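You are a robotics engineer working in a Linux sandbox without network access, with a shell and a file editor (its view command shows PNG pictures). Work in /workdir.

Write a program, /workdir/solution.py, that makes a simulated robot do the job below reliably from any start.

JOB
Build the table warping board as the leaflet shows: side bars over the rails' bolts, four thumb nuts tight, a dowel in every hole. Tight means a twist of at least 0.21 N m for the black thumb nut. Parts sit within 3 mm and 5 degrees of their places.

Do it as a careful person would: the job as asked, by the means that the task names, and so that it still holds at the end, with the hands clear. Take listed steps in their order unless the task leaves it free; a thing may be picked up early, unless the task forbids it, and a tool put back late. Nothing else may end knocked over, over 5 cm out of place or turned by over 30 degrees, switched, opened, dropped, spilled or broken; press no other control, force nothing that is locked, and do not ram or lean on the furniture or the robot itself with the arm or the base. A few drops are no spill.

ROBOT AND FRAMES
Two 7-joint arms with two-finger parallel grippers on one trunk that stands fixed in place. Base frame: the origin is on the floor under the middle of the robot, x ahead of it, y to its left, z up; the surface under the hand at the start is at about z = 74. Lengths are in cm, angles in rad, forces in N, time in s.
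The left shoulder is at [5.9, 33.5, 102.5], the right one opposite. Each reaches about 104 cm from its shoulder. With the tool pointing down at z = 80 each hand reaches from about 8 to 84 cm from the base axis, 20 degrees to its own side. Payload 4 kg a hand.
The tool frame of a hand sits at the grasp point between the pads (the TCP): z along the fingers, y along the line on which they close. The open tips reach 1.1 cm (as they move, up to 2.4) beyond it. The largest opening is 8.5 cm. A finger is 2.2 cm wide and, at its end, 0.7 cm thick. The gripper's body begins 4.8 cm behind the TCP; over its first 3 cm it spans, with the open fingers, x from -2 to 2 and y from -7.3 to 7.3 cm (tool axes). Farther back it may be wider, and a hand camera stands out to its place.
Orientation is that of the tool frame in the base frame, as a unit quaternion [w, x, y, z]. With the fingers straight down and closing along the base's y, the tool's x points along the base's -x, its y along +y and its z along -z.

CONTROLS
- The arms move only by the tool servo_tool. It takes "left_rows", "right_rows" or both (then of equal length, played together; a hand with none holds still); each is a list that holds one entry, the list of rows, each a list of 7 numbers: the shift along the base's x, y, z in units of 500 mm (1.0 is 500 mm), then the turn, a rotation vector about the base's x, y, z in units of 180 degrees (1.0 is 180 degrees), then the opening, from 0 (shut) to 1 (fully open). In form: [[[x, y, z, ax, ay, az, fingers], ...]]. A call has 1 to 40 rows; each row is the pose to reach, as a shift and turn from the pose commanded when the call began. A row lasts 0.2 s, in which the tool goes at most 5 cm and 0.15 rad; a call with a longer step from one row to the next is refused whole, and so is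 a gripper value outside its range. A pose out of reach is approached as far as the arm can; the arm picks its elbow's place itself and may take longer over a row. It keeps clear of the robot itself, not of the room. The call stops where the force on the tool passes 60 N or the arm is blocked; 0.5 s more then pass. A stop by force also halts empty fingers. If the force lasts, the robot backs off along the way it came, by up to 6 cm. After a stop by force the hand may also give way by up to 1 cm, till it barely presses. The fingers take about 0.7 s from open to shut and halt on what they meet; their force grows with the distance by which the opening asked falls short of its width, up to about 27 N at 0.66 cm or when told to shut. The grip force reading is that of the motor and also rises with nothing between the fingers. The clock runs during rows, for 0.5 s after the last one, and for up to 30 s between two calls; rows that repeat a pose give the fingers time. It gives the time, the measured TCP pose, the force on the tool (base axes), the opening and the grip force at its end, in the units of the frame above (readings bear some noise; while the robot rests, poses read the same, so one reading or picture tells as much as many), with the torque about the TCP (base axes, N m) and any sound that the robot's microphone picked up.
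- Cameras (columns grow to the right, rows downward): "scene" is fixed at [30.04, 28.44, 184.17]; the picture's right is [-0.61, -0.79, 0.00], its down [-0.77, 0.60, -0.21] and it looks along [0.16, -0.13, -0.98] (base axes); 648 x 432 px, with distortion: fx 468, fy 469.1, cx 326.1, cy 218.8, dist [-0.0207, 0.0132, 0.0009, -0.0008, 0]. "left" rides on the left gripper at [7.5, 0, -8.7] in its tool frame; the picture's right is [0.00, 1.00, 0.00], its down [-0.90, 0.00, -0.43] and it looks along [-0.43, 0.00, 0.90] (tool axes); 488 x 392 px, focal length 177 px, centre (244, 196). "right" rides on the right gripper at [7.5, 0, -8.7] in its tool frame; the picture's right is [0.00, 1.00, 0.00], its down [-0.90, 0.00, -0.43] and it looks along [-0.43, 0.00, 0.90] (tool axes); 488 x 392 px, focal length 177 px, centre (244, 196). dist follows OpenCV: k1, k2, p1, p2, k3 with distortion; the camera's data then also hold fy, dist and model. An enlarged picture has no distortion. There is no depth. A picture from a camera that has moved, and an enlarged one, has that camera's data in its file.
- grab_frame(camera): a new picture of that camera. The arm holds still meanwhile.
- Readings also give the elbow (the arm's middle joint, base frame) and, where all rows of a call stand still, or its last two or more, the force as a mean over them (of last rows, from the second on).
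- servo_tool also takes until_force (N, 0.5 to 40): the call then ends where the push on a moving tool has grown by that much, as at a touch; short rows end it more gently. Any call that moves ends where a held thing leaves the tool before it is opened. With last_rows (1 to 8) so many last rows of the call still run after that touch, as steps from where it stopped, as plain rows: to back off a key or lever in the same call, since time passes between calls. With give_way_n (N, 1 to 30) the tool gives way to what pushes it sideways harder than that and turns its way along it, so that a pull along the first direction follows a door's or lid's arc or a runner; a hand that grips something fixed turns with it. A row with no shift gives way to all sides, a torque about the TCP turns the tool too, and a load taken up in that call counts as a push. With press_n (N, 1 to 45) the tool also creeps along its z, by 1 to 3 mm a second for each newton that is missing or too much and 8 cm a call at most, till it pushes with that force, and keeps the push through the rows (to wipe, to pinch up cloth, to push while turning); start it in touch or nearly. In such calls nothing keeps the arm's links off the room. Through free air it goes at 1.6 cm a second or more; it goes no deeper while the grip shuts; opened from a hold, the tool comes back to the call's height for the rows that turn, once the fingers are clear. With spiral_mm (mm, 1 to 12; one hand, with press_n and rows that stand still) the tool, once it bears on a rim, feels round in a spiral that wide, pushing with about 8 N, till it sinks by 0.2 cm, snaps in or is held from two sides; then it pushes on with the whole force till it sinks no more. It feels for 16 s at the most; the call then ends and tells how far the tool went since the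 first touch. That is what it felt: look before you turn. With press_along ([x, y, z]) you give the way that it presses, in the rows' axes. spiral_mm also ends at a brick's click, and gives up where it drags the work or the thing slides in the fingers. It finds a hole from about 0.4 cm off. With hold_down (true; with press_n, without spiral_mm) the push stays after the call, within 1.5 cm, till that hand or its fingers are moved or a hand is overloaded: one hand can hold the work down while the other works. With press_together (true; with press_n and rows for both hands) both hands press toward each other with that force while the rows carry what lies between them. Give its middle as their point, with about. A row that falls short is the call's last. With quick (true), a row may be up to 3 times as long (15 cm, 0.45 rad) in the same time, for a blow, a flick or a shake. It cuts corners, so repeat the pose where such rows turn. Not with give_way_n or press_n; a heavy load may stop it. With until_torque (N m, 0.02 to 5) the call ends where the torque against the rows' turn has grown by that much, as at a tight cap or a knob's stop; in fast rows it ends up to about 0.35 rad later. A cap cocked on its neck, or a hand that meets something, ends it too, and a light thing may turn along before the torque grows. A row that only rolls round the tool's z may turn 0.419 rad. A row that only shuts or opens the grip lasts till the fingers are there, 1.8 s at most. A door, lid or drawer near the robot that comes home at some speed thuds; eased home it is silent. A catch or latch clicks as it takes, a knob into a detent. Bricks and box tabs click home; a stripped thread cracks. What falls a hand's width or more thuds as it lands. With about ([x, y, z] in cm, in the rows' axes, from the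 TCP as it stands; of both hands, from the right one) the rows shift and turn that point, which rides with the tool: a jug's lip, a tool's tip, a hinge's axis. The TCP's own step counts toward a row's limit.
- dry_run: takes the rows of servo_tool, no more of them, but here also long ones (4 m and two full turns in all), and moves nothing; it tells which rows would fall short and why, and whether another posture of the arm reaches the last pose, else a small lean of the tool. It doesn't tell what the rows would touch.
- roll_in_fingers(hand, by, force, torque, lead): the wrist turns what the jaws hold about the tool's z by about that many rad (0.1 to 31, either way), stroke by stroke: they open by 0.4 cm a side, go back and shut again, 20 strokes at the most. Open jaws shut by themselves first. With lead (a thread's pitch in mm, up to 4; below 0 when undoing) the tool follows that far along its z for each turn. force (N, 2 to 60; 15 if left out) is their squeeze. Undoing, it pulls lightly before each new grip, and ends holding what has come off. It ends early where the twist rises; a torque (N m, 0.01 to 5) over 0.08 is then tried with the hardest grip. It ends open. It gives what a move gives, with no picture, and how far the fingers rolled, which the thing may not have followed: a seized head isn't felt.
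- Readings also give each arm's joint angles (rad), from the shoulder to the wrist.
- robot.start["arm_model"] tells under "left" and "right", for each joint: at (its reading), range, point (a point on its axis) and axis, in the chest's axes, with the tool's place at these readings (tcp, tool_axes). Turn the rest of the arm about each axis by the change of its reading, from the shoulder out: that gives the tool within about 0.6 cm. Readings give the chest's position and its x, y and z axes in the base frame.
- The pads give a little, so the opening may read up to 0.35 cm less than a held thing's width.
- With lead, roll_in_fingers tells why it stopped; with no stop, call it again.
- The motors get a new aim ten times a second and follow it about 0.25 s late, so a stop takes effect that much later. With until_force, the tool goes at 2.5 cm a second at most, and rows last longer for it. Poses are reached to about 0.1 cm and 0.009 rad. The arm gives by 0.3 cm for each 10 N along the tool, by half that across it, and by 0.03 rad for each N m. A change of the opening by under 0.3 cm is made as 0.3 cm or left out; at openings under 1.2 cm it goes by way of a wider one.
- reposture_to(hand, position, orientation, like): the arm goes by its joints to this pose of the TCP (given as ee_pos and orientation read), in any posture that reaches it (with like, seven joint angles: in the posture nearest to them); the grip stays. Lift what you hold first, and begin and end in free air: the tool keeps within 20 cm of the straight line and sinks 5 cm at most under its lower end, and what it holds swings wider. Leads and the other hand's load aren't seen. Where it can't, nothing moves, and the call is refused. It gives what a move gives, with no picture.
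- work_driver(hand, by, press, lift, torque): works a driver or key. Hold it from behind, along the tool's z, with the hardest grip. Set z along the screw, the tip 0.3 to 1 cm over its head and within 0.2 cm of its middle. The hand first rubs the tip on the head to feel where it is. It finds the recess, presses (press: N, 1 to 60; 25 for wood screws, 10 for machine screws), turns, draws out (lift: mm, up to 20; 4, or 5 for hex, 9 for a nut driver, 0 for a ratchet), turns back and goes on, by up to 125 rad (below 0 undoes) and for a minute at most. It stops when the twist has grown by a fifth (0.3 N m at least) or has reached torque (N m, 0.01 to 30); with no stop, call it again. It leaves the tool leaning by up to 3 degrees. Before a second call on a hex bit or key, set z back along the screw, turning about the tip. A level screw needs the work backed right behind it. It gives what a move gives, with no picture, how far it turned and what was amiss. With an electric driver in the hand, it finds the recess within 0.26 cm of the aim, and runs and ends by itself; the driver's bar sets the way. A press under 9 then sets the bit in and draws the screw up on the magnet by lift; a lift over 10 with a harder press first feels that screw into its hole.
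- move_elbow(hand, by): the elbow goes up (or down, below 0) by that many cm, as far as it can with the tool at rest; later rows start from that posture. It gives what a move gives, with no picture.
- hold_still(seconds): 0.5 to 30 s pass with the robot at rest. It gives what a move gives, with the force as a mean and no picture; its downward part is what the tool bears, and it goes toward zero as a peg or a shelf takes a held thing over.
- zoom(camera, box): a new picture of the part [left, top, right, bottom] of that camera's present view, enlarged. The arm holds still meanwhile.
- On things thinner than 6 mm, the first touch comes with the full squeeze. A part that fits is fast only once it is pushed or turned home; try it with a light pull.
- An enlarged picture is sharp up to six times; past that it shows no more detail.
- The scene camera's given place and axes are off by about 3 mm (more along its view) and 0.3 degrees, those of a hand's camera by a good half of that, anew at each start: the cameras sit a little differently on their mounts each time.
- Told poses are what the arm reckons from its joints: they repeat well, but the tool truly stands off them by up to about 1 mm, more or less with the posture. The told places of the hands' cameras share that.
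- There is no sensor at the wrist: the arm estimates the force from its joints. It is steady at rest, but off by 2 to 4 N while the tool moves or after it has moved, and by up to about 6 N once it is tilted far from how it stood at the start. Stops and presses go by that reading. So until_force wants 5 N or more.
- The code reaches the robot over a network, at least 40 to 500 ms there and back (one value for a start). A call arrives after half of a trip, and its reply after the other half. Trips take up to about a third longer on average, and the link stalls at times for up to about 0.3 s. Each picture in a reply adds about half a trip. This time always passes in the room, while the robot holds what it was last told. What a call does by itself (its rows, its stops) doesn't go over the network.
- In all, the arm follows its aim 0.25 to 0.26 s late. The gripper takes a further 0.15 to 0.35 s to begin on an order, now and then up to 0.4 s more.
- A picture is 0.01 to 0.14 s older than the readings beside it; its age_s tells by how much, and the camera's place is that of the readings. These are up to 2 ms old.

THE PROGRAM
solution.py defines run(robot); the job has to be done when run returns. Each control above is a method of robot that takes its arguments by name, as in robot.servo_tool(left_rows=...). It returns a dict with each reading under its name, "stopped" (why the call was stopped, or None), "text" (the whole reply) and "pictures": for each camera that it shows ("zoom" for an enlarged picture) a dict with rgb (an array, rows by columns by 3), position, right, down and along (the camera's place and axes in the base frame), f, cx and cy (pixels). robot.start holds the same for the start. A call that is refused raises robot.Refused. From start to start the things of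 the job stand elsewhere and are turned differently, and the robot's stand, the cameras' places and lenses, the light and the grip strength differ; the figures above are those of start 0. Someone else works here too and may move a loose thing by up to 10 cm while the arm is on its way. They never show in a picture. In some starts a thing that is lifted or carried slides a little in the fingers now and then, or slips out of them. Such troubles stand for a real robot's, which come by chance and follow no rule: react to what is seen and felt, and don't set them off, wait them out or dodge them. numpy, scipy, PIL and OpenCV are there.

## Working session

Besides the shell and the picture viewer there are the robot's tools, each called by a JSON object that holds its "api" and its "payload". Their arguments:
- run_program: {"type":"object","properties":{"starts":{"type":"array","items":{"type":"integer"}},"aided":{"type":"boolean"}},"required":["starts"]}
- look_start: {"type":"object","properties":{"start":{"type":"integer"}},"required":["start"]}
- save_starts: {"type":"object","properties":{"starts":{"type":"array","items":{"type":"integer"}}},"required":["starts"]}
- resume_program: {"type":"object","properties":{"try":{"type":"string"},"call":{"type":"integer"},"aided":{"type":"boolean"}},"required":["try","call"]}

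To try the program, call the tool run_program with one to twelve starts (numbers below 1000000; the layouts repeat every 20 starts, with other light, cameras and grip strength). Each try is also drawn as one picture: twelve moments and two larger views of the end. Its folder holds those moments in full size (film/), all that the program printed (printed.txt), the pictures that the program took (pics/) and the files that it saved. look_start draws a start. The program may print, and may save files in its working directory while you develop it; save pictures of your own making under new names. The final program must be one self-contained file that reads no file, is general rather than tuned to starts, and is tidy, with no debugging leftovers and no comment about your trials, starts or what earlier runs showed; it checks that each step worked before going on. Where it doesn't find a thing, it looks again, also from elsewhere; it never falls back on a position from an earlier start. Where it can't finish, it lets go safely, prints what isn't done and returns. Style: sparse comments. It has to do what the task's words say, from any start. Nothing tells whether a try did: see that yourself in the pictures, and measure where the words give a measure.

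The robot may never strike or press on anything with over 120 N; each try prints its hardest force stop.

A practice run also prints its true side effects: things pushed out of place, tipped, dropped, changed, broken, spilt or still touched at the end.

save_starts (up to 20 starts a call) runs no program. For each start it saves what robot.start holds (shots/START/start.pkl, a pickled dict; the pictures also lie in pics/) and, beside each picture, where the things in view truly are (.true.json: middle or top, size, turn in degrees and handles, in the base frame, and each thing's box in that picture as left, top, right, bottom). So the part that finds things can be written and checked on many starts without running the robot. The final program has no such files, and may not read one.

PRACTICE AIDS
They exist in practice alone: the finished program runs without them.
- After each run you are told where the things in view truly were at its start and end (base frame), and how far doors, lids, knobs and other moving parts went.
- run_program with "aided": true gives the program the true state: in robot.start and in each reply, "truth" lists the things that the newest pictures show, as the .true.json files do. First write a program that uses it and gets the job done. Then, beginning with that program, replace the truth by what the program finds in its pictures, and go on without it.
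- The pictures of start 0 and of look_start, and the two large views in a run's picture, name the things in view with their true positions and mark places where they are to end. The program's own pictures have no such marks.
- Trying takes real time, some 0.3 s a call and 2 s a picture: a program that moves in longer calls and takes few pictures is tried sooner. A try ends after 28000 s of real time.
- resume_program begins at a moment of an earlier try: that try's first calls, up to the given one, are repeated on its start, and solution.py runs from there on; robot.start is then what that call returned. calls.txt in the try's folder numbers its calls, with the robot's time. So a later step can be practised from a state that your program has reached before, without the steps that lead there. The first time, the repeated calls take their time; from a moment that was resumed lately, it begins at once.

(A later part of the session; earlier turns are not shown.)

```bash
cd /workdir && cat src/b_beams.py src/c_calib.py src/e_dowels.py
```

```text
THICK, LAP, BOLT_TOP, HOLE_RADIUS = 2.4, 1.2, 3.4, 0.62


class Shape:
    """Edges of a wooden part as points with outward normals; the origin is the middle of its underside."""

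    def __init__(self, name, length, holes):
        self.name, self.length = name, length
        self.holes = np.array([[x, y, THICK] for x, y in holes])
        self.points, self.normals, self.drops = np.zeros((0, 3)), np.zeros((0, 3)), np.zeros(0)
        self.groups = np.zeros(0, int)
        for k, hole in enumerate(self.holes):
            self.add_circle(hole, HOLE_RADIUS, k)

    @property
    def corners(self):
        return np.array([[x * self.length / 2, y, THICK] for x in (-1, 1) for y in (-2, 2)])

    @property
    def uppermost(self):
        """The edge points that stay in view once the frame is put together."""
        return (self.points[:, 2] == THICK) & (self.groups != -3)

    def spine(self, pitch=1.0):
        return np.array([[x, 0, THICK] for x in np.arange(2 - self.length / 2, self.length / 2 - 1.9, pitch)])

    def add(self, points, normals, drop, group):
        self.points = np.vstack([self.points, points])
        self.normals = np.vstack([self.normals, np.broadcast_to(normals, points.shape)])
        self.drops = np.r_[self.drops, np.full(len(points), drop)]
        self.groups = np.r_[self.groups, np.full(len(points), group)]

    def add_circle(self, centre, radius, group):
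        around = circle(int(40 * radius))
        self.add(centre + radius * around, -around, 0.0, group)

    def add_line(self, start, end, normal, pitch=0.6, group=-1):
        count = int(np.linalg.norm(np.subtract(end, start)) / pitch) + 1
        self.add(np.linspace(start, end, count), normal, start[2], group)


def rail_shape(name, holes):
    shape = Shape(name, 36.0, [(x, 0) for x in holes])
    for side in (-1, 1):
        shape.add_line([-13.5, 2 * side, THICK], [13.5, 2 * side, THICK], [0, side, 0])
        shape.add_line([18 * side, -1.6, LAP], [18 * side, 1.6, LAP], [side, 0, 0], 0.25, -2)
        for end in (-1, 1):
            shape.add_line([15 * end, 2 * side, LAP], [17.7 * end, 2 * side, LAP], [0, side, 0], 0.4)
    return shape


def bar_shape():
    shape = Shape("side bar", 28.0, [(x, 0) for x in (-6.6, -2.2, 2.2, 6.6)])
    for side in (-1, 1):
        shape.add_line([-13.6, 2 * side, THICK], [13.6, 2 * side, THICK], [0, side, 0])
        shape.add_line([14 * side, -1.6, THICK], [14 * side, 1.6, THICK], [side, 0, 0], 0.25, -2)
        shape.add_circle(np.array([12 * side, 0, THICK]), 0.37, -3)
    return shape


HEAD, FOOT, BAR = rail_shape("head rail", (-10, -5, 0)), rail_shape("foot rail", (8,)), bar_shape()


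def find_holes(view, z):
    """Dark round spots in wood."""
    step = 0.15
    grid = view.patch(z, step)
    rgb = np.nan_to_num(view.sample(grid))
    light = wood_light(rgb)
    around = ring_mean(light, 0.9 / step, 1.4 / step)
    response = 1 - (ring_mean(light, 0, 0.45 / step) + 2) / (around + 2)
    wood = ring_mean(redness(blurred(rgb, 1.0)) > 0.22, 0.9 / step, 1.4 / step)
    return grid[peaks(response * (wood > 0.9), 0.2, 13)][:40]


def edge_contrast(view, shape, poses, gap):
    """For each pose and edge point, how clearly wood ends there (up to 1); NaN out of view."""
    light = wood_light(view.rgb)
    light = np.dstack([light, redness(blurred(view.rgb, 1.0))])
    sides = [view.sample(np.stack([pose(shape.points + s * gap * shape.normals) for pose in poses]), light)
             for s in (-1, 1)]
    step = (sides[0][..., 0] - sides[1][..., 0]) / (np.abs(sides[0][..., 0]) + 5)
    return np.clip(step / 0.3, -0.3, 1) * (sides[0][..., 1] > 0.2)


def match(view, shape, poses, gap):
    """Agreement of the outline, the ends and the holes with the picture, for each pose."""
    contrast = np.nan_to_num(edge_contrast(view, shape, poses, gap), nan=0.3)
    parts = [shape.groups == -1, shape.groups == -2, shape.groups >= 0]
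    return sum(weight * contrast[:, part].mean(1) for weight, part in zip((0.45, 0.15, 0.4), parts))


def shows(view, shape, pose):
    """Whether the part of a beam that should be in the picture is there."""
    contrast = edge_contrast(view, shape, [pose], 0.25)[0][view.in_front(pose(shape.points))]
    log("shows", np.nanmean(contrast).round(2))
    return np.nanmean(contrast) > 0.5


def best_of(view, shape, poses, gap):
    scores = np.concatenate([match(view, shape, poses[k:k + 4000], gap) for k in range(0, len(poses), 4000)])
    return poses[int(np.argmax(scores))]


def best_near(view, shape, pose, reach=0.6, step=0.15):
    """The best match on a grid of small shifts and turns."""
    shifts = np.arange(-reach, reach + 1e-6, step)
    poses = [pose * Pose.flat([x, y, 0], a / 14) for x, y, a in itertools.product(shifts, repeat=3)]
    return best_of(view, shape, poses, 1.2 * step)


def edge_pixels(view, shape, pose, reach, use=None):
    """Finds the edges within reach of where the pose puts them: indices and pixels."""
    eye = pose.inverse()(view.origin) - shape.points
    face = shape.drops * np.sum(eye * shape.normals, 1) / eye[:, 2]
    offsets = np.linspace(-1, 1, 41) * (reach + 0.06)
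    lines = pose(shape.points[:, None] + offsets[:, None] * shape.normals[:, None])
    rgb = view.sample(lines)
    light = wood_light(rgb)
    pixel = np.linalg.norm(eye, axis=1).mean() / view.f
    found, good = steepest(-light, offsets, pixel)
    good &= redness(rgb[:, :5].mean(1)) > 0.2
    good &= (light[:, :8].mean(1) - light[:, -8:].mean(1) > 0.1 * light[:, :8].mean(1))
    good &= (face < -0.02) | (face > reach + 0.1) | (shape.drops == 0)
    if use is not None:
        good &= use
    index = np.flatnonzero(good)
    return index, view.project(pose(shape.points[index] + found[index, None] * shape.normals[index]))


def edge_errors(view, shape, pose, index, pixels):
    eye, rays = pose.inverse()(view.origin), view.rays(pixels) @ pose.axes
    points = shape.points[index]
    hits = eye + rays * ((points[:, 2] - eye[2]) / rays[:, 2])[:, None]
    return np.sum((hits - points) * shape.normals[index], 1)


LEVEL = np.array([1.0, 1.0, 0.1, 0.0003, 0.0003, 0.1])


def fit_edges(views, shape, pose, freedom=LEVEL, use=None, reaches=(0.25, 0.12, 0.08)):
    """Refines a pose; freedom gives the expected size of each of its errors. Also returns the edge points that fit."""
    start, change = pose, np.zeros(6)
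    inliers = np.zeros(len(shape.points), bool)
    for reach in reaches:
        seen = []
        for view in views:
            pixel = np.linalg.norm(view.origin - pose.pos) / view.f
            seen.append((view, max(0.4 * pixel, 0.015), *edge_pixels(view, shape, pose, max(reach, 1.5 * pixel), use)))

        def errors(values):
            trial = start.nudged(values)
            return [edge_errors(v, shape, trial, index, pixels) / noise for v, noise, index, pixels in seen]

        def costs(values):
            return np.r_[soften(np.concatenate(errors(values)) / max(reach / 0.1, 1)), values / freedom]

        change = least_squares(costs, change, x_scale=[1, 1, 1, 0.1, 0.1, 0.1], max_nfev=25).x
        pose = start.nudged(change)
        inliers[:] = False
        for (_, _, index, _), error in zip(seen, errors(change)):
            inliers[index[np.abs(error) < 2.5]] = True
    return pose, inliers


def find_beams(view, shape, base_z):
    """Poses of the parts of this shape in a picture with their scores, best first."""
    anchors = shape.holes[:max(1, len(shape.holes) // 2 + 1)] * [1, 1, 0]
    guesses = [Pose.flat(at_height(hole, base_z), yaw) * Pose.flat(-anchor, 0)
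               for hole in find_holes(view, base_z + THICK) for anchor in anchors
               for yaw in np.arange(0, 2 * PI, 0.035)]
    if not guesses:
        return []
    scores = np.concatenate([match(view, shape, guesses[k:k + 4000], 0.35) for k in range(0, len(guesses), 4000)])
    found = []
    for k in np.argsort(-scores)[:300]:
        if scores[k] > 0.4 and len(found) < 5 and all(np.linalg.norm(guesses[k].pos - p.pos) > 2 for p in found):
            found.append(guesses[k])
    results = []
    for pose in found:
        pose = best_near(view, shape, pose, 0.3)
        pose, _ = fit_edges([view], shape, pose, LEVEL * [1, 1, 5, 1, 1, 1], reaches=(0.3, 0.2))
        results.append((match(view, shape, [pose], 0.25)[0], pose))
    return sorted(results, key=lambda result: -result[0])


def borne_out(shape, inliers, filled=False):
    holes = np.mean([inliers[shape.groups == k].mean() > 0.5 for k in range(len(shape.holes))])
    return inliers[(shape.groups == -1) & shape.uppermost].mean() > 0.55 and (filled or holes > 0.6)


def fit_beam(view, shape, guess):
    """The exact pose of a beam near a guess, or None if the picture doesn't bear it out."""
    guess = best_near(view, shape, Pose.flat(guess.pos, guess.yaw))
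    pose, inliers = fit_edges([view], shape, guess, np.array([1, 1, 0.5, 0.001, 0.05, 0.1]))
    return pose if borne_out(shape, inliers) else None


def fit_held_beam(view, shape, pose):
    """The pose of a beam in the fingers, where it may have slid or swung."""
    pivot = Pose.flat([0, 0, THICK - 0.8], 0)
    for steps in ([0], np.arange(-5, 6)):
        trials = [(pose * pivot).nudged([0.2 * x, 0, -0.15 * z, 0, 0.025 * swing, 0]) * pivot.inverse()
                  for x, z, swing in itertools.product(steps, repeat=3)]
        found, inliers = fit_edges([view], shape, best_of(view, shape, trials, 0.15),
                                   np.array([0.3, 0.1, 0.3, 0.004, 0.04, 0.01]), reaches=(0.2, 0.1, 0.06))
        local = (found(shape.points) - view.tcp) @ view.tool
        shown = (local[:, 0] > 1.3) & (local[:, 0] < 9.8)
        log("held", inliers[shown].mean(), (pose.inverse() * found).pos, found.tilt)
        if inliers[shown].mean() > 0.8:
            return found
    if inliers[shown].mean() < 0.5:
        raise Trouble(f"the {shape.name} cannot be made out in the fingers")
    return found


def calibrate(arm, bar, height):
    """Finds how the camera sits on the hand by looking at a side bar from several sides."""
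    middle = bar([0, 0, THICK])
    easy = arm.easy_yaw(middle)
    views, marks = [], []
    for distance, turn, pitch, roll in ((24, 0, 0, 0), (16, 0, -0.35, 0), (16, 0, 0.35, 0), (14, 1.5, 0, 0),
                                        (17, 0.7, 0, 0.3), (17, -0.7, 0, -0.3), (14, -1.5, 0, 0)):
        target = facing(middle, distance, (easy + turn, pitch, roll))
        if arm.reach_margin(target[:3], target[3:]) < 0 or not arm.travel(target, height):
            continue
        view = arm.look(bar(BAR.holes), 4.0)
        pose, inliers = fit_edges([view], BAR, best_near(view, BAR, bar), np.array([1, 1, 0.5, 0.02, 0.02, 0.1]))
        marks += [(view, hole, view.project(pose(hole)))
                  for k, hole in enumerate(BAR.holes) if inliers[BAR.groups == k].mean() > 0.6]
        views.append(view)
    if len({id(view) for view, _, _ in marks}) < max(4, len(views) - 1):
        raise Trouble("the camera could not be checked against a side bar")

    def errors(values):
        pose = bar.nudged(np.r_[values[6:9], 0, 0, values[9]])
        for view in views:
            view.set_mount(values[:6])
        misses = [view.on_plane(pixel, pose(hole)[2]) - pose(hole) for view, hole, pixel in marks]
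        return np.r_[np.array(misses)[:, :2].ravel() / 0.05, values[:3] / 0.18, values[3:6] / 0.004]

    fit = least_squares(errors, np.zeros(10), loss="soft_l1")
    log("calib", len(marks), fit.x, fit.fun[:-6].std() * 0.05)
    if np.percentile(np.abs(fit.fun), 90) > 3:
        raise Trouble("the side bar moved while the camera was checked")
    arm.mount, arm.calibrated = fit.x[:6], True


# A dowel is given by its two ends; the second is the one that is gripped, GRASP_DEPTH in from it.
DOWEL_LENGTH, DOWEL_RADIUS, GRASP_DEPTH, HOLE_DEPTH, RACK_FOOT = 11.0, 0.6, 1.5, 1.8, 0.8
DOWEL_WEIGHTS = np.array([0.5, 0.25, 0.25])


def upright(tops, length=DOWEL_LENGTH - HOLE_DEPTH):
    """The ends of standing dowels, as far as they are out of their holes."""
    return np.asarray(tops)[..., None, :] - [length * UP, 0 * UP]


def dowel_marks(view):
    """The tint, a lightness in which dowels stand out from what they lie on, and where the hue suits them."""
    rgb = blurred(view.rgb, max(view.f / 700, 0.6))
    hue = (redness(rgb) > -0.05) & (redness(rgb) < 0.38) & (greenness(rgb) < 0.28)
    return tint(rgb).astype(np.float32), np.dstack([np.log(rgb @ [0.4, 0.2, 0.4] + 6), hue]).astype(np.float32)


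def dowel_match(view, ends, gap, pale):
    """For dowels between these ends (n x 2 x 3), how clearly their sides and each of their ends show (up to 1).

    Where the light falls on a dowel it is pale; else any change of colour counts."""
    marks = dowel_marks(view)[pale]

    def marks_at(points):
        return pick_pixels(marks, view.project(points).reshape(len(ends), -1, 2)).reshape(*points.shape[:-1], -1)

    def contrast(points, ways):
        inner, outer = marks_at(points - gap * ways), marks_at(points + gap * ways)
        if pale:
            return np.clip((inner[..., 0] - outer[..., 0]) / 0.15, -0.3, 1) * inner[..., 1]
        return np.tanh(np.sum((inner - outer) ** 2, -1) / 0.6)

    axes, sights = normalised(ends - ends[:, ::-1]), normalised(ends - view.origin)
    across = normalised(np.cross(axes[:, :1], sights[:, :1]))
    spine = np.linspace(ends[:, 0], ends[:, 1], 14, axis=1)[:, 1:-1]
    sides = np.minimum(*(contrast(spine + DOWEL_RADIUS * way, way) for way in (across, -across)))
    slant = np.sum(axes * sights, -1, keepdims=True)
    along, slant, across = normalised(axes - slant * sights)[:, :, None], np.abs(slant)[..., None], across[:, None]
    cos, sin = (wave(np.linspace(-1, 1, 7))[:, None] for wave in (np.cos, np.sin))
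    rims = ends[:, :, None] + 0.48 * (cos * slant * along + sin * across)
    tips = contrast(rims, normalised(cos * along + sin * slant * across)).mean(2)
    if not pale:
        beyond = marks_at(rims[:, :, 3:4] + along * [[0.3], [-0.25], [-0.5], [-0.75]])
        odd = np.sum((beyond - np.median(marks_at(spine), 1)[:, None, None])[..., 1:] ** 2, -1)
        alike = 1 / (1 + (odd / 3) ** 2)
        tips *= alike[..., 1:].min(2) * (1 - 0.35 * alike[..., 0])
    return np.c_[sides.mean(1), tips]


def dowel_scores(views, ends, gap, pale):
    chunks = np.array_split(ends, len(ends) // 8000 + 1)
    return np.vstack([np.mean([dowel_match(view, chunk, gap, pale) for view in views], 0) for chunk in chunks])


def fit_dowel(views, ends, shift, tilt, across=(0.6, 0.8, 0), pale=False):
    """Finds a dowel near these ends, given how far off its grasp point and its lean may be (y lies across).

    Also tells how clearly its sides and ends show."""
    axis, length = normalised(ends[1] - ends[0]), np.linalg.norm(ends[1] - ends[0])
    side = normalised(np.cross(across, axis))
    start = Pose(ends[1] - GRASP_DEPTH * axis, np.c_[side, np.cross(axis, side), axis])
    local = upright(GRASP_DEPTH * UP, length)
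    skin = np.vstack([radius * circle(36) + local[0] + height * UP
                      for radius, height in ((0.46, 0), (0.6, 0.3), (0.6, length - 0.3), (0.46, length))])
    freedom = np.r_[np.broadcast_to(shift, 3), np.broadcast_to(tilt, 2), 0.001]
    change, draws = np.zeros(6), freedom * np.random.default_rng(0).normal(size=(3000, 6))
    for share, gap in ((1.3, 0.3), (0.6, 0.18), (0.3, 0.1)):
        trials = change + share * draws
        axes = Rotation.from_rotvec(trials[:, 3:]).apply(UP)
        scores = dowel_scores(views, start(trials[:, None, :3] + local[:, 2:] * axes[:, None]), gap, pale)
        change = trials[np.argmax(scores @ DOWEL_WEIGHTS - 0.005 * np.sum((trials / freedom) ** 2, 1))]
    pose, _ = fit_body(views, lambda view, at: outline(view, at(skin), 0.4), start, freedom, (0.15, 0.07), change)
    return pose(local), np.maximum(dowel_scores(views, pose(local)[None], 0.25 if pale else 0.12, pale)[0], 0)


def spot_standing_dowels(views, centre, half):
    """Tops at the height of the centre on which all the views agree, best first."""
    step = 0.2
    grid, scores = plane_grid(centre, half, step), []
    for view in views:
        light, hue = np.moveaxis(np.nan_to_num(view.sample(grid, dowel_marks(view)[1])), -1, 0)
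        rise = ring_mean(light, 0, 0.4 / step) - np.sort(shifted_round(light, 0.95 / step, 16), 0)[8:11].mean(0)
        body = dowel_scores([view], upright(grid.reshape(-1, 3)), 0.3, True) @ [0.4, 0.3, 0.3]
        scores.append((np.clip(rise / 0.2, -0.3, 1) * ring_mean(hue, 0, 0.4 / step) + body.reshape(hue.shape)) / 2)
    score = blurred((np.mean(scores, 0) + np.min(scores, 0)) / 2, 0.7)
    cells = peaks(score, 0.33, 19)
    log("tops", score[cells])
    return grid[cells]


def pale_ridges(view, centre, half):
    """Middles and directions of strips as wide as a dowel at the height of the centre, best first."""
    marks, found, ridges = dowel_marks(view)[1], [], []
    for yaw in np.arange(0, PI, 0.08):
        grid = Pose.flat(centre, yaw)(plane_grid(np.zeros(3), half, 0.2))
        light, hue = np.moveaxis(np.nan_to_num(view.sample(grid, marks)), -1, 0)
        ridge = np.clip((light - np.maximum(np.roll(light, 5, 1), np.roll(light, -5, 1))) / 0.2, 0, 1) * hue
        score = blurred(ndimage.uniform_filter1d(ridge, 45, 0), 1.5)
        cells = peaks(score, 0.25, (41, 7))
        found += [(value, point, yaw) for value, point in zip(score[cells], grid[cells])]
    for _, point, yaw in sorted(found, key=lambda entry: -entry[0]):
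        if all(np.any(np.abs(other.inverse()(point)[:2]) > [6, 0.9]) for other in ridges):
            ridges.append(Pose.flat(point, yaw))
    return ridges


def spot_fallen_dowels(views, centre, half):
    """The ends of what looks like dowels that lie or lean around the centre, best first."""
    found, eye = [], views[0].origin
    slide, rise, slope = (values.reshape(-1, 1, 1) for values in np.meshgrid(
        np.arange(-3, 3.1, 0.5), np.arange(-1.2, 6, 0.3), np.arange(-1.2, 1.21, 0.06)))
    for ridge in pale_ridges(views[0], at_height(centre, TABLE + 1.8), half)[:30]:
        way, sight = ridge.axes[:, 0], (eye - ridge.pos) / (eye - ridge.pos)[2]
        axes = np.cos(slope) * way + np.sin(slope) * normalised(sight - sight @ way * way)
        trials = ridge.pos + slide * way + rise * sight + axes * [[-DOWEL_LENGTH / 2], [DOWEL_LENGTH / 2]]
        trials = trials[np.abs(trials[:, :, 2].min(1) - TABLE - 1.9) < 1.7]
        scores = dowel_scores(views, trials, 0.4, True) @ DOWEL_WEIGHTS
        if scores.max() > 0.4:
            ends, shown = fit_dowel(views, trials[scores.argmax()], 0.3, 0.04, pale=True)
            found.append((shown[0] * shown.prod(), ends))
    log("fallen?", sorted([round(score, 2) for score, _ in found])[::-1][:4])
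    return [ends for score, ends in sorted(found, key=lambda entry: -entry[0]) if score > 0.12]
```

```bash
cd /workdir && cat src/f_plan.py src/g_bench.py src/k_run.py src/z_debug.py; cat tmp/t12.py; cat lg
```

```text
# Places in the frame of the head rail; the bolts are listed in the order in which they get their nuts.
FOOT_PLACE = Pose.flat([0, -24, 0], 0)
BAR_PLACES = {"right": Pose.flat([16, -12, 0], PI / 2), "left": Pose.flat([-16, -12, 0], PI / 2)}
BOLTS = (("head", "right"), ("foot", "right"), ("head", "left"), ("foot", "left"))
SHAPES = {"head": HEAD, "right": BAR, "left": BAR, "foot": FOOT}
TABLE, BOARD = 74.0, 0.6


def bolt_place(rail, bar):
    return np.array([16.0 if bar == "right" else -16.0, 0.0 if rail == "head" else -24.0, THICK])


class Ground:
    """Where the table has been seen bare."""
    STEP = 0.25

    def __init__(self, z):
        self.grid = plane_grid([50, 10, z], (45, 75), self.STEP)
        self.bare = np.zeros(self.grid.shape[:2], bool)

    def add(self, view):
        near = np.linalg.norm(self.grid - view.origin, axis=-1) < 70
        self.bare |= ndimage.binary_opening(near & bare_table(view, self.grid, 0.8), iterations=2)

    def room(self, head):
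        """Distance from each cell to what is not bare (below zero inside), once the head rail is away."""
        local = np.abs(head.inverse()(self.grid))
        bare = self.bare | (local[..., 0] < HEAD.length / 2 + 1.0) & (local[..., 1] < 3.6)
        specks, count = ndimage.label(~bare)
        bare |= np.isin(specks, np.flatnonzero(np.bincount(specks.ravel(), minlength=count) < 30))
        return self.STEP * (ndimage.distance_transform_edt(bare) - ndimage.distance_transform_edt(~bare))

    def backdrop(self, head, x):
        """What stands beyond x, as cylinders that rise steeply from its edge."""
        points, depth = self.grid[::8, ::8], -self.room(head)[::8, ::8]
        near = (points[..., 0] > x) & (depth > 0) & (depth < 14)
        return cylinders(points[near] + (1 + 2 * depth[near, None]) * UP, 1.2)

    def at(self, image, points):
        cells = np.round((points[..., :2] - self.grid[0, 0, :2]) / self.STEP).astype(int)
        return image[np.clip(cells[..., 0], 0, image.shape[0] - 1), np.clip(cells[..., 1], 0, image.shape[1] - 1)]


def choose_site(ground, head, dowels, arms):
    """The pose of the head rail that leaves most room around the board and has all bolts within reach."""
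    lines = (([-16, 0], [16, 0], 4.0), ([-16, -24], [16, -24], 3.0), ([16, -24], [16, 0], 2.8),
             ([-16, -24], [-16, 0], 2.7), ([-17.5, -25.5], [17.5, -25.5], 1.2), ([17.5, -25.5], [17.5, 1.5], 1.2),
             ([-17.5, -25.5], [-17.5, 1.5], 1.2), ([16, -14], [16, -10], 4.2))
    spots = np.vstack([np.linspace([*a, 0], [*b, 0], 17) for a, b, _ in lines])
    needs, room = np.repeat([need for _, _, need in lines], 17), ground.room(head)
    bolts = np.array([bolt_place(*bolt) for bolt in BOLTS])
    handles = np.array([[0, 0, 0], FOOT_PLACE.pos] + [place.pos for place in BAR_PLACES.values()])

    def spare(places, yaw):
        def world(points):
            return places[:, None] + points @ about_z(yaw).T

        margins = [(ground.at(room, world(spots)) - needs).min(1),
                   np.max([arm.reach_margin(world(bolts) + 2.7 * UP) for arm in arms], 0).min(1),
                   arms[0].reach_margin(world(handles) + 3 * UP).min(1)]
        if len(dowels):
            margins.append(apart(world(np.vstack([bolts, handles]))[:, :, None], dowels).min((1, 2)) - 7.8)
        return np.min(margins, 0)

    if spare(head.pos[None], head.yaw)[0] > 0.6 and abs(wrap(head.yaw + PI / 2)) < 0.4 and head.tilt < 0.015:
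        return Pose.flat(head.pos, head.yaw)
    places = plane_grid([55, 15, ground.grid[0, 0, 2]], (15, 22), 0.5).reshape(-1, 3)
    options = []
    for yaw in np.linspace(-0.3, 0.3, 21) - PI / 2:
        margin = spare(places, yaw)
        worth = np.minimum(margin, 1.5) - 0.02 * apart(places, head.pos) - abs(yaw + PI / 2)
        options.append((worth.max(), Pose.flat(places[worth.argmax()], yaw)))
    return max(options, key=lambda option: option[0])[1]


def hand_skin(opening):
    """Points on the fingers, knuckles, body and camera, from the middle of the fingertips."""
    jaw = opening / 2
    boxes = [(-1.1, 1.1, jaw, jaw + 0.7, 0, 0), (-1.1, 1.1, jaw, jaw + 1.35, 0.65, 2.8),
             (-1.4, 1.4, jaw, jaw + 3.2, 3.9, 4.7), (-2, 2, 0, jaw + 4, 5.5, 6.4), (-2, 2, 0, 7.0, 7.2, 11),
             (-5.5, -3, 0, 1.7, 10.3, 14), (6.3, 9.9, 0, 1.6, 10.4, 13), (-3.8, 3.8, 0, 3.8, 11.9, 18)]
    points = []
    for x0, x1, y0, y1, low, high in boxes:
        spans = [np.linspace(a, b, int((b - a) / step) + 2) for a, b, step in ((x0, x1, 1), (y0, y1, 1), (low, high, 2))]
        points += [(x, side * y, -h) for x, y, h in itertools.product(*spans) for side in (-1, 1)
                   if x in (x0, x1) or y in (y0, y1) or h == low]
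    return np.unique(points, axis=0)


def room_at(points, obstacles, headroom):
    """For each point, the level gap to the upright cylinders (x, y, radius, top) that come up to its height."""
    obstacles = obstacles[obstacles[:, 3] + headroom > points[:, 2].min()]
    gaps = cdist(points[:, :2], obstacles[:, :2]) - obstacles[:, 2]
    return np.where(points[:, 2:] < obstacles[:, 3] + headroom, gaps, np.inf).min(1, initial=5.0)


def clearance(skin, tips, angles, obstacles, headroom=0.4):
    """Level gap between the hand and the obstacles as it comes straight down."""
    return room_at(tips + skin @ tool_axes(angles).T, obstacles[apart(obstacles, tips) < 22], headroom).min()


def detours(start, end):
    """The straight way and ways that swing out to either side of it, but not toward the table's edge."""
    way = end - start
    aside = np.r_[unit(np.arctan2(way[1], way[0]) + PI / 2), 0, 0, 0]
    turns = [start + share * way + swing * aside for share in (0.0, 0.25, 0.5) for swing in (-20, -12, -6, 6, 12, 20)]
    return [[end]] + [[turn, end] for turn in turns if turn[0] > min(start[0], end[0], 36)]


def low_route(waypoints, body, obstacles):
    """Poses along the waypoints that keep the body (points in the tool's frame) just clear of all that is under it."""
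    poses = [waypoints[0]]
    for a, b in zip(waypoints, waypoints[1:]):
        count = int(max(apart(a, b) / 2.0, np.abs(b - a)[3:].sum() / 0.1)) + 1
        poses += list(np.linspace(a, b, count + 1)[1:])
    poses = np.array(poses)
    for pose in poses:
        points = at_height(pose, 0) + body @ tool_axes(pose[3:]).T
        near = obstacles[apart(obstacles, pose) < apart(points, pose).max() + 4]
        under = np.where(cdist(points[:, :2], near[:, :2]) < near[:, 2] + 1.0, near[:, 3], 0)
        pose[2] = (under.max(1, initial=TABLE + 1.2) - points[:, 2]).max() + 1.0
    poses[:, 2] = ndimage.maximum_filter1d(poses[:, 2], 3)
    return poses


def cylinders(tops, radius):
    tops = np.reshape(tops, (-1, 3))
    return np.c_[tops[:, :2], np.full(len(tops), radius), tops[:, 2]]


CLEAR_HEIGHT = 90.5
LOOKOUTS = np.array([(44, 45), (44, 15), (44, -20), (58, 45), (58, 15), (58, -20), (32, 15), (34, -16), (34, 50),
                     (44, 68), (44, -42)], float)
RACK_TOP = TABLE + RACK_FOOT + DOWEL_LENGTH


def attempt(step, recover, tries):
    """Runs a step until it goes through without trouble."""
    for count in range(tries):
        try:
            if count:
                recover()
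            return step()
        except Trouble as trouble:
            log("TROUBLE", trouble)
            if count == tries - 1:
                raise


class Bench:
    """The two arms and what is known of the things on the table."""

    def __init__(self, robot):
        self.robot = robot
        self.arms = self.left, self.right = Arm(robot, "left"), Arm(robot, "right")
        self.left.partner, self.right.partner = self.right, self.left
        self.beams = {}
        self.rack, self.rack_body = np.zeros((0, 3)), np.zeros((0, 3))
        self.standing, self.nuts, self.backdrop = np.zeros((0, 3)), np.zeros((0, 3)), np.zeros((0, 4))

    def nearest_arm(self, point):
        return max(self.arms, key=lambda arm: min(arm.reach_margin(point), 6) + 2 * arm.calibrated
                   - 0.01 * apart(arm.pos, point))

    def lookout(self, place):
        """Takes a hand high over a place, or as near to that as it gets."""
        arm = self.left if place[1] > 0 else self.right
        arm.travel(arm.pose(at_height(place, 108), PI), 100, opening=FULL_OPENING)
        return arm

    def lookouts(self, near):
        """Takes a hand to one lookout after the other, the nearest first."""
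        for place in LOOKOUTS[np.argsort(apart(LOOKOUTS, near))]:
            yield self.lookout(place)

    def let_go(self):
        """Sets down whatever the hands hold and takes them up."""
        for arm in self.arms:
            if arm.holds:
                arm.move(rest=5)
            if arm.holds:
                arm.lower(TABLE + 2.7, speed=2.5)
                arm.grip(arm.width + 1.2)
            if arm.pos[2] < CLEAR_HEIGHT:
                arm.rise(CLEAR_HEIGHT - arm.aim[2])

    def carry(self, arm, load, routes, skip=None):
        """Takes the load (points in the tool's frame) by the lowest of the routes, so that it could not fall far."""
        width, obstacles = arm.width, self.obstacles(skip)
        body = np.vstack([np.reshape(load, (-1, 3)), hand_skin(width) + tip_depth(width) * UP])
        for again in (False, True):
            if again:
                arm.unwind()
            poses = min((low_route([arm.aim, *route], body, obstacles) for route in routes),
                        key=lambda poses: np.sum(poses[:, 2] - poses[:, 2].min() + 4)
                        + 100 * sum(not arm.at_ease(pose) for pose in poses))
            log("carry", len(poses), poses[:, 2].round(1).tolist())
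            arrived = arm.follow(poses[:1], speed=5)
            arm.check_hold(width, "load")
            arrived = arrived and arm.follow(poses[1:], speed=12)
            arm.check_hold(width, "load")
            if arrived:
                return
            if arm.reply["stopped"] or skip:
                break
        raise Trouble("a load could not be brought along its way")

    def pick_out(self, name, views):
        """The best match for a beam in the pictures that is not one of the other beams."""
        shape = SHAPES[name]
        taken = [pose(SHAPES[other].spine()) for other, pose in self.beams.items() if other != name]
        found = [result for view in views for result in find_beams(view, shape, TABLE + BOARD / 2)]
        for score, pose in sorted(found, key=lambda result: -result[0]):
            spine = pose(shape.spine())[:, None]
            if score > 0.7 and all(np.median(apart(spine, other).min(1)) > 2 for other in taken):
                return pose
        return None

    def measure(self, arm, name, pose):
        """A beam's exact pose from close above, or None if it is not there."""
        shape = SHAPES[name]
        arm.go(arm.viewpoint(pose(THICK * UP), 16, arm.yaw_near(pose.pos, pose.yaw + PI / 2, PI)), CLEAR_HEIGHT)
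        view = arm.look(pose(shape.corners), 2.0)
        return fit_beam(view, shape, pose)

    def locate(self, name):
        """Looks for a beam where it was last seen, then all around."""
        last = self.beams.get(name)
        pose = last and self.measure(self.left, name, last)
        lookouts = self.lookouts(last.pos if last else LOOKOUTS[0])
        while pose is None:
            arm = next(lookouts, None)
            if arm is None:
                raise Trouble(f"the {SHAPES[name].name} is nowhere to be seen")
            guess = self.pick_out(name, [arm.look()])
            pose = guess and self.measure(self.left, name, guess)
        log("located", name, pose.pos.round(3).tolist(), np.degrees(pose.yaw).round(2), round(pose.tilt, 3))
        self.beams[name] = pose
        return pose

    def measure_frame(self, arm, bars=tuple(BAR_PLACES), wide=False):
        """Measures the rails and these bars against each other in one picture; tells whether all were there."""
        head = self.beams["head"]
        yaw = arm.yaw_near(head.pos, head.yaw + PI / 2, PI)
        arm.go(arm.viewpoint(head([0, -12, THICK]), 27, yaw, 3.5), CLEAR_HEIGHT, opening=FULL_OPENING)
        view = arm.look(np.vstack([head(HEAD.corners), (head * FOOT_PLACE)(FOOT.corners)]), 1.5)
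        names, poses, found = ("head", "foot", *bars), {}, True
        for name in names:
            shape, pose = SHAPES[name], self.beams[name]
            pose = Pose.flat(pose.pos, pose.yaw)
            pose = best_near(view, shape, best_near(view, shape, pose, 3.0, 0.3) if wide else pose)
            poses[name], inliers = fit_edges([view], shape, pose, LEVEL, shape.uppermost if bars else None)
            found &= borne_out(shape, inliers, len(self.standing) > 0) and abs(poses[name].pos[2] - TABLE) < 0.45
        if found:
            level = np.mean([poses[name].pos[2] for name in bars or names])
            for name, pose in poses.items():
                self.beams[name] = fit_edges([view], SHAPES[name], Pose.flat(at_height(pose.pos, level), pose.yaw),
                                             LEVEL * [1, 1, 0.01, 1, 1, 1], SHAPES[name].uppermost, (0.15, 0.1))[0]
        head = self.beams["head"]
        log("frame", found, head.pos.round(2).tolist(), np.degrees(head.yaw).round(2), *[(name, (head.inverse() * self.beams[name]).pos[:2].round(2).tolist(), float(np.degrees(wrap(self.beams[name].yaw - head.yaw, PI / 2)).round(2))) for name in names[1:]])
        return found

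    def follow_frame(self):
        """Finds the joined frame anew."""
        arm = self.nearest_arm(self.beams["head"]([0, -12, 30]))
        if self.measure_frame(arm) or self.measure_frame(arm, wide=True):
            return
        before = self.beams["head"]
        change = self.locate("head") * before.inverse()
        self.beams.update({name: change * self.beams[name] for name in ("foot", *BAR_PLACES)})
        if not self.measure_frame(arm, wide=True):
            raise Trouble("the frame is not where it was")

    def foot_errors(self):
        """How far the foot rail's bolts are off their places, along and across the head rail."""
        bolts = [[16, 0, 0], [-16, 0, 0]]
        return np.abs((self.beams["head"].inverse() * self.beams["foot"])(bolts) - FOOT_PLACE(bolts)).max(0)[:2]

    def survey(self):
        """Gets a first idea of where everything is; gives the pictures."""
        views = [View(arm.lens, arm.pos, arm.mount) for arm in self.arms]
        views += [self.lookout(place).look() for place in LOOKOUTS[2::-1]]
        for name in SHAPES:
            pose = self.pick_out(name, views[3:])
            if pose is not None:
                self.beams[name] = pose
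        return views

    def around(self, point, distance, half):
        """Pictures of a place from three sides."""
        arm, views = self.nearest_arm(point + distance * UP), []
        pose = arm.viewpoint(point, distance)
        for shift in ((0, 0, 0), (-8, 7, 0), (-8, -7, 0)):
            arm.travel(pose + np.r_[tool_axes((pose[3], 0, 0)) @ shift, 0, 0, 0], CLEAR_HEIGHT, opening=FULL_OPENING)
            views.append(arm.look(point, half))
        return views

    def scan_rack(self, centre):
        """Notes the dowels that stand around a place, apart from those in the frame."""
        for _ in range(2):
            centre = at_height(centre, RACK_TOP)
            tops = spot_standing_dowels(self.around(centre, 19, 14), centre, 16)
            if self.beams.get("foot") and len(self.standing):
                tops = tops[np.any(np.abs(self.beams["head"].inverse()(tops) - [0, -12, 0])[:, :2] > [18, 14], 1)]
            self.rack = tops[apart(tops, np.median(tops, 0)) < 15] if len(tops) else tops
            log("rack", len(self.rack), self.rack[:, :2].round(1).tolist())
            if not len(self.rack) or apart(self.rack.mean(0), centre) < 7:
                break
            centre = self.rack.mean(0)
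        for a, b in itertools.combinations_with_replacement(self.rack, 2):
            if apart(a, b) < 7 and apart(self.rack_body, (a + b) / 2).min(initial=9) > 1:
                self.rack_body = np.vstack([self.rack_body, at_height((a + b) / 2, TABLE + 2.6)])

    def find_rack(self):
        """Looks for the rack where it was last seen, then all around."""
        last = self.rack_body.mean(0) if len(self.rack_body) else LOOKOUTS[2]
        for place in (last, *LOOKOUTS[np.argsort(apart(LOOKOUTS, last))]):
            self.scan_rack(place)
            if len(self.rack):
                return
        raise Trouble("no dowel is to be seen")

    def spot_nuts(self, arm):
        """Notes what looks like a nut in enlarged pictures from where the hand is."""
        for ahead, aside in itertools.product((11, -5), (-9, 9)):
            view = arm.look(at_height(arm.pos + [ahead, aside, 0], TABLE), 12)
            for point, score in zip(*spot_nuts(view, TABLE + 1.8)):
                if score > 0.8 and apart(self.nuts, point).min(initial=9) > 2:
                    log("nut?", point, score)
                    self.nuts = np.vstack([self.nuts, point])

    def obstacles(self, skip=None):
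        """Everything known as upright cylinders."""
        parts = [self.dowels(), self.backdrop, cylinders(self.rack_body, 2.7),
                 cylinders(self.nuts + 0.2 * UP, NUT_RADIUS + 0.2)]
        for name, pose in self.beams.items():
            if name != skip:
                parts.append(cylinders(pose(SHAPES[name].spine()), 2.1))
                if name not in BAR_PLACES:
                    parts.append(cylinders(pose([[x, 0, THICK + NUT_HEIGHT] for x in (-16, 16)]), NUT_RADIUS))
        return np.vstack(parts)

    def dowels(self):
        return cylinders(np.vstack([self.rack, self.standing]), DOWEL_RADIUS + 0.05)


def run(robot):
    bench = Bench(robot)
    steps = (("the frame", FrameWork(bench).build), ("the thumb nuts", NutWork(bench).fit_all),
             ("the dowels", DowelWork(bench).fill_all))
    for index, (_, step) in enumerate(steps):
        try:
            step()
        except (Trouble, robot.Refused) as trouble:
            print(f"Not done: {', '.join(name for name, _ in steps[index:])} ({trouble}).")
            break
    for step in (bench.let_go, bench.left.park, bench.right.park):
        try:
            step()
        except (Trouble, robot.Refused) as trouble:
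            print(f"Not done: clearing the hands away ({trouble}).")


# ---- debug only
import pickle as _pk, time as _tm
np.set_printoptions(suppress=True, precision=2, linewidth=200)
_n = [0]
_log = open('log.txt', 'w', buffering=1)
_print = print
def log(*a): _print(*a, file=_log)
def print(*a): log('>>', *a); _print(*a)
_calls = [0]; _truth = [None]
def dump(view, name=''):
    d = dict(view.__dict__, truth=_truth[0]); d['rgb'] = d['rgb'].astype(np.uint8)
    _pk.dump(d, open(f'v{_n[0]:03d}{name}.pkl', 'wb')); _n[0] += 1
_read = Arm.read
def _rd(self, reply, anew=False):
    _read(self, reply, anew)
    extra = [l for l in reply['text'].split('\n') if not l.startswith(('left_', 'right_', 'chest', 'clock', 'left joints', 'right joints'))]
    log(f"  [{reply['clock']:.0f}] {self.side[0]}", self.pos, np.degrees(self.angles).round(1), 'F', np.array(reply[self.side+'_ft_force']), 'M', reply[self.side+'_moment'], 'w', self.width, 'j', self.joints.round(1), *extra)
Arm.read = _rd
_look = Arm.look
def _lk(self, *a, **k):
    v = _look(self, *a, **k); log('  view', _n[0], 'call', _calls[0]); dump(v); return v
Arm.look = _lk
def save_state(bench, **more):
    d = dict(beams={k: (p.pos, p.axes) for k, p in bench.beams.items()}, rack=bench.rack, rack_body=bench.rack_body, backdrop=bench.backdrop, standing=bench.standing, nuts=bench.nuts, mounts=[a.mount for a in bench.arms], cal=[a.calibrated for a in bench.arms], **more)
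    _pk.dump(d, open(f'state{_calls[0]:04d}.pkl', 'wb')); log('STATE', _calls[0])
def load_state(bench, d):
    bench.beams.update({k: Pose(*p) for k, p in d['beams'].items()})
    bench.rack, bench.standing, bench.nuts = (np.array(d[k], float).reshape(-1, 3) for k in ('rack', 'standing', 'nuts'))
    bench.rack_body = np.array(d.get('rack_body', []), float).reshape(-1, 3)
    bench.backdrop = np.array(d.get('backdrop', []), float).reshape(-1, 4)
    for a, m, c in zip(bench.arms, d['mounts'], d['cal']): a.mount, a.calibrated = np.array(m), c
class _Count:
    def __init__(self, robot): self._r = robot
    def __getattr__(self, k):
        v = getattr(self._r, k)
        if k in ('start', 'Refused'): return v
        def f(**a):
            _calls[0] += 1
            r = v(**a); _truth[0] = r.get('truth')
            return r
        return f
_init = Bench.__init__
def _bi(self, robot): _init(self, _Count(robot))
Bench.__init__ = _bi
def _wrap(cls, name, **extra):
    f = getattr(cls, name)
    def g(self, *a):
        save_state(self.bench, step=name, args=a, **{k: getattr(self, k) for k in extra})
        return f(self, *a)
    setattr(cls, name, g)
_wrap(NutWork, 'fit_all'); _wrap(NutWork, 'fit', brought=1); _wrap(DowelWork, 'fill', filled=1)

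# forced dowel drops
_rng = np.random.default_rng()
_fresh = [False]
_draw = DowelWork.draw
def _dr(self, *a):
    held = _draw(self, *a); _fresh[0] = _rng.random() < 0.4; return held
DowelWork.draw = _dr
_carry = Bench.carry
def _drop_carry(self, arm, load, routes, skip=None):
    if not _fresh[0]:
        return _carry(self, arm, load, routes, skip)
    _fresh[0] = False
    f = arm.follow
    def g(poses, **k):
        if len(poses) < 3: return f(poses, **k)
        n = _rng.integers(1, len(poses) - 1)
        log('FORCED DROP', n, len(poses))
        f(poses[:n], **k); f(poses[n:n + 4], opening=2.2, **k)
        return f(poses[n + 4:] if n + 4 < len(poses) else poses[-1:], opening=0, **k)
    arm.follow = g
    try: _carry(self, arm, load, routes, skip)
    finally: del arm.follow
Bench.carry = _drop_carry
#!/bin/bash
# ./lg RUN [pattern]  : log without arm readings
f=$(ls -d /workdir/runs/$1*| head -1)/log.txt
grep -v '^  ' $f | cut -c1-${W:-200}
```

```bash
cd /workdir && ls runs | tail -8; W=170 ./lg 031_start14 | grep -n -E 'FORCED|TROUBLE|to hole|to middle|drag|stands|fallen|unwound|DOWEL|>>|STATE|rack |frame' | tail -90
```

```text
029_start12
029_start15
029_start16
030_start16
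031_start14
031_start16
031_start17
031_start8
264:fallen? [np.float32(0.62), np.float32(0.09), np.float32(0.07), np.float32(0.05)]
265:fallen [46.07  2.76 77.03] [47.59 13.66 77.02] [1. 1. 1.]
266:STATE 630
267:fallen [46.07  2.75 77.01] [47.6  13.65 77.03] [1. 1. 1.]
268:to hole left 2.8 [47.5  12.94 78.71  1.43  0.65  0.  ] ('head', 2) 102.20807674503845
270:at fallen 0.006229212382166338
291:stands [0.44 0.17 0.2 ] [ 0.04 -0.35  0.22] [0.8  0.88 0.21]
292:TROUBLE the dowel does not stand in its hole
293:frame True [54.94, 25.2, 74.04] -87.45 ('foot', [-0.21, -23.98], 0.0) ('right', [15.71, -12.06], 0.28) ('left', [-16.24, -12.03], 0.57)
294:stands [-0.35 -0.04  0.  ] [-0.03  0.32  0.01] [0.18 0.44 0.21]
296:rack 9 [[44.6, -5.5], [49.2, -5.5], [44.6, -9.9], [49.2, -9.9], [53.6, -5.3], [53.6, -9.9], [44.6, -14.5], [49.0, -14.5], [53.6, -14.3]]
297:fallen? [np.float32(0.37), np.float32(0.07), np.float32(0.05), np.float32(0.02)]
298:fallen [54.9  25.37 76.07] [54.94 30.16 85.97] [1.   1.   0.45]
299:STATE 709
300:fallen [54.9  25.37 76.07] [54.94 30.14 85.98] [1.   1.   0.44]
301:to hole left 2.8 [54.96 31.3  86.91  1.56  0.78  0.  ] ('head', 2) 170.54674912324157
303:at fallen 0.02995769459026576
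311:stands [-0.46 -0.02  0.11] [ 0.13 -0.05  0.13] [0.96 0.86 0.95]
312:STATE 736
313:DOWEL right [44.63 -5.47 85.8 ] [216.09   0.  ] 243.2248991310303
314:in rack [-0.09  0.19  0.02] [-0.48 -0.08  0.03] [0.64 0.73 1.  ] [0.68 0.17 0.65]
322:stands [0.   0.06 0.2 ] [0.07 0.18 0.2 ] [0.97 0.33 0.94]
323:STATE 758
324:DOWEL left [49.23 -5.47 85.8 ] [138.26   0.  ] 193.37413452991387
325:in rack [-0.19  0.23 -0.02] [-0.06  0.09 -0.01] [1. 1. 1.] [1.   0.65 0.65]
333:stands [-0.03 -0.01  0.01] [0.13 0.02 0.01] [0.99 0.55 0.71]
334:STATE 781
335:DOWEL left [53.63 -5.27 85.8 ] [141.12   0.  ] 192.09619590707624
336:in rack [-0.08  0.05 -0.03] [ 0.04 -0.08 -0.02] [1. 1. 1.] [1.   0.67 0.66]
338:FORCED DROP 8 21
339:TROUBLE the load is not in the fingers
340:frame True [54.91, 25.56, 74.02] -87.42 ('foot', [0.16, -23.97], 0.07) ('right', [16.1, -12.07], 0.27) ('left', [-15.85, -12.03], 0.51)
341:stands [ 0.05 -0.03 -0.35] [-0.03  0.09 -0.35] [0.2  0.5  0.01]
343:rack 6 [[44.8, -9.9], [49.2, -9.9], [44.6, -14.5], [53.6, -9.9], [49.0, -14.3], [53.6, -14.3]]
344:fallen? [np.float32(0.81), np.float32(0.06), np.float32(0.05), np.float32(0.04)]
345:fallen [47.56 13.99 74.68] [42.7  23.86 74.64] [1. 1. 1.]
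346:STATE 820
347:fallen [47.56 13.99 74.65] [42.69 23.86 74.64] [1. 1. 1.]
348:to hole right 2.8 [47.39 14.34 76.66  5.17  0.78  0.  ] ('right', 0) 165.04926603449744
350:at fallen -0.008241539638035533
358:stands [ 0.16 -0.09  0.12] [ 0.22 -0.1   0.12] [1.   0.94 0.68]
359:STATE 850
360:DOWEL left [44.83 -9.87 85.8 ] [132.15   0.  ] 192.04952895130666
361:in rack [-0.26  0.1  -0.01] [-0.16 -0.04 -0.01] [1. 1. 1.] [1.   0.65 0.65]
369:stands [-0.06 -0.04 -0.03] [ 0.14  0.   -0.03] [0.99 0.55 0.64]
370:STATE 873
371:DOWEL left [49.23 -9.87 85.8 ] [135.2   0. ] 191.05375005520392
372:in rack [-0.19  0.17 -0.01] [-0.07  0.02 -0.01] [1. 1. 1.] [1.   0.66 0.65]
374:FORCED DROP 17 23
375:TROUBLE the load is not in the fingers
376:frame True [54.9, 25.57, 74.05] -87.43 ('foot', [0.15, -23.97], 0.03) ('right', [16.1, -12.07], 0.29) ('left', [-15.85, -12.04], 0.54)
377:stands [-0.03 -0.07 -0.32] [ 0.01  0.1  -0.32] [0.21 0.52 0.01]
379:rack 4 [[44.6, -14.5], [53.6, -9.9], [49.0, -14.5], [53.6, -14.3]]
380:fallen? [np.float32(1.0), np.float32(0.06), np.float32(0.05), np.float32(0.05)]
381:fallen [44.77 24.8  74.62] [43.3  35.71 74.62] [1. 1. 1.]
382:STATE 913
383:fallen [44.77 24.82 74.61] [43.3  35.72 74.62] [1. 1. 1.]
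384:to hole right 2.8 [44.68 25.53 76.71  4.85  0.65  0.  ] ('right', 1) 150.05182848042378
386:at fallen -0.031539448759161814
394:stands [ 0.08 -0.1   0.  ] [ 0.15 -0.1   0.  ] [0.77 0.95 0.67]
395:STATE 945
396:DOWEL left [53.63 -9.87 85.8 ] [137.95   0.  ] 191.06898950794482
397:in rack [-0.08  0.12 -0.02] [ 0.04 -0.02 -0.02] [1. 1. 1.] [1.   0.66 0.66]
405:stands [-0.06 -0.02 -0.04] [ 0.11  0.02 -0.03] [0.99 0.44 0.57]
406:STATE 970
407:DOWEL left [ 49.03 -14.47  85.8 ] [132.18   0.  ] 190.27178575964237
408:in rack [ 0.03  0.26 -0.02] [ 0.14  0.1  -0.02] [1. 1. 1.] [1.   0.65 0.66]
416:stands [-0.05 -0.04 -0.03] [ 0.13 -0.   -0.03] [0.97 0.42 0.49]
417:STATE 992
418:DOWEL right [ 44.63 -14.47  85.8 ] [206.34   0.  ] 227.07217765925824
419:in rack [-0.1   0.18  0.01] [0.02 0.27 0.01] [0.98 0.99 1.  ] [0.69 0.59 0.87]
427:stands [-0.01 -0.04  0.05] [0.08 0.08 0.06] [1.   0.31 0.95]
428:STATE 1014
429:DOWEL right [ 53.63 -14.27  85.8 ] [202.07   0.  ] 224.20647082714274
430:in rack [-0.12 -0.03  0.02] [0.02 0.05 0.02] [1. 1. 1.] [0.67 0.63 0.78]
432:FORCED DROP 14 16
435:TROUBLE the load is not in the fingers
436:frame True [54.93, 25.31, 74.05] -87.41 ('foot', [-0.18, -23.96], -0.06) ('right', [15.79, -12.08], 0.23) ('left', [-16.14, -12.02], 0.51)
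437:stands [ 0.   -0.18 -0.39] [-0.01 -0.03 -0.39] [0.26 0.56 0.26]
439:rack 0 []
440:fallen? [np.float32(0.35), np.float32(0.08), np.float32(0.05), np.float32(0.04)]
441:fallen [52.88  7.75 78.54] [52.62 17.97 74.47] [0.51 1.   0.82]
442:STATE 1059
443:fallen [52.89  7.79 78.54] [52.62 18.   74.47] [0.51 1.   0.84]
444:to middle right 2.8 [52.76 12.89 78.84  4.74  0.    0.  ] [43.39 24.02 76.81  5.26  0.38  0.  ]
446:at fallen 0.017720556323254755
448:fallen [40.08 29.47 74.64] [45.86 20.11 74.63] [1. 1. 1.]
449:to hole right 2.8 [45.66 20.44 76.63  5.27  0.78  0.  ] ('right', 3) 132.55342295358645
451:at fallen 0.026396297887757214
459:stands [ 0.16 -0.23  0.1 ] [ 0.16 -0.2   0.1 ] [1.   0.93 0.91]
```

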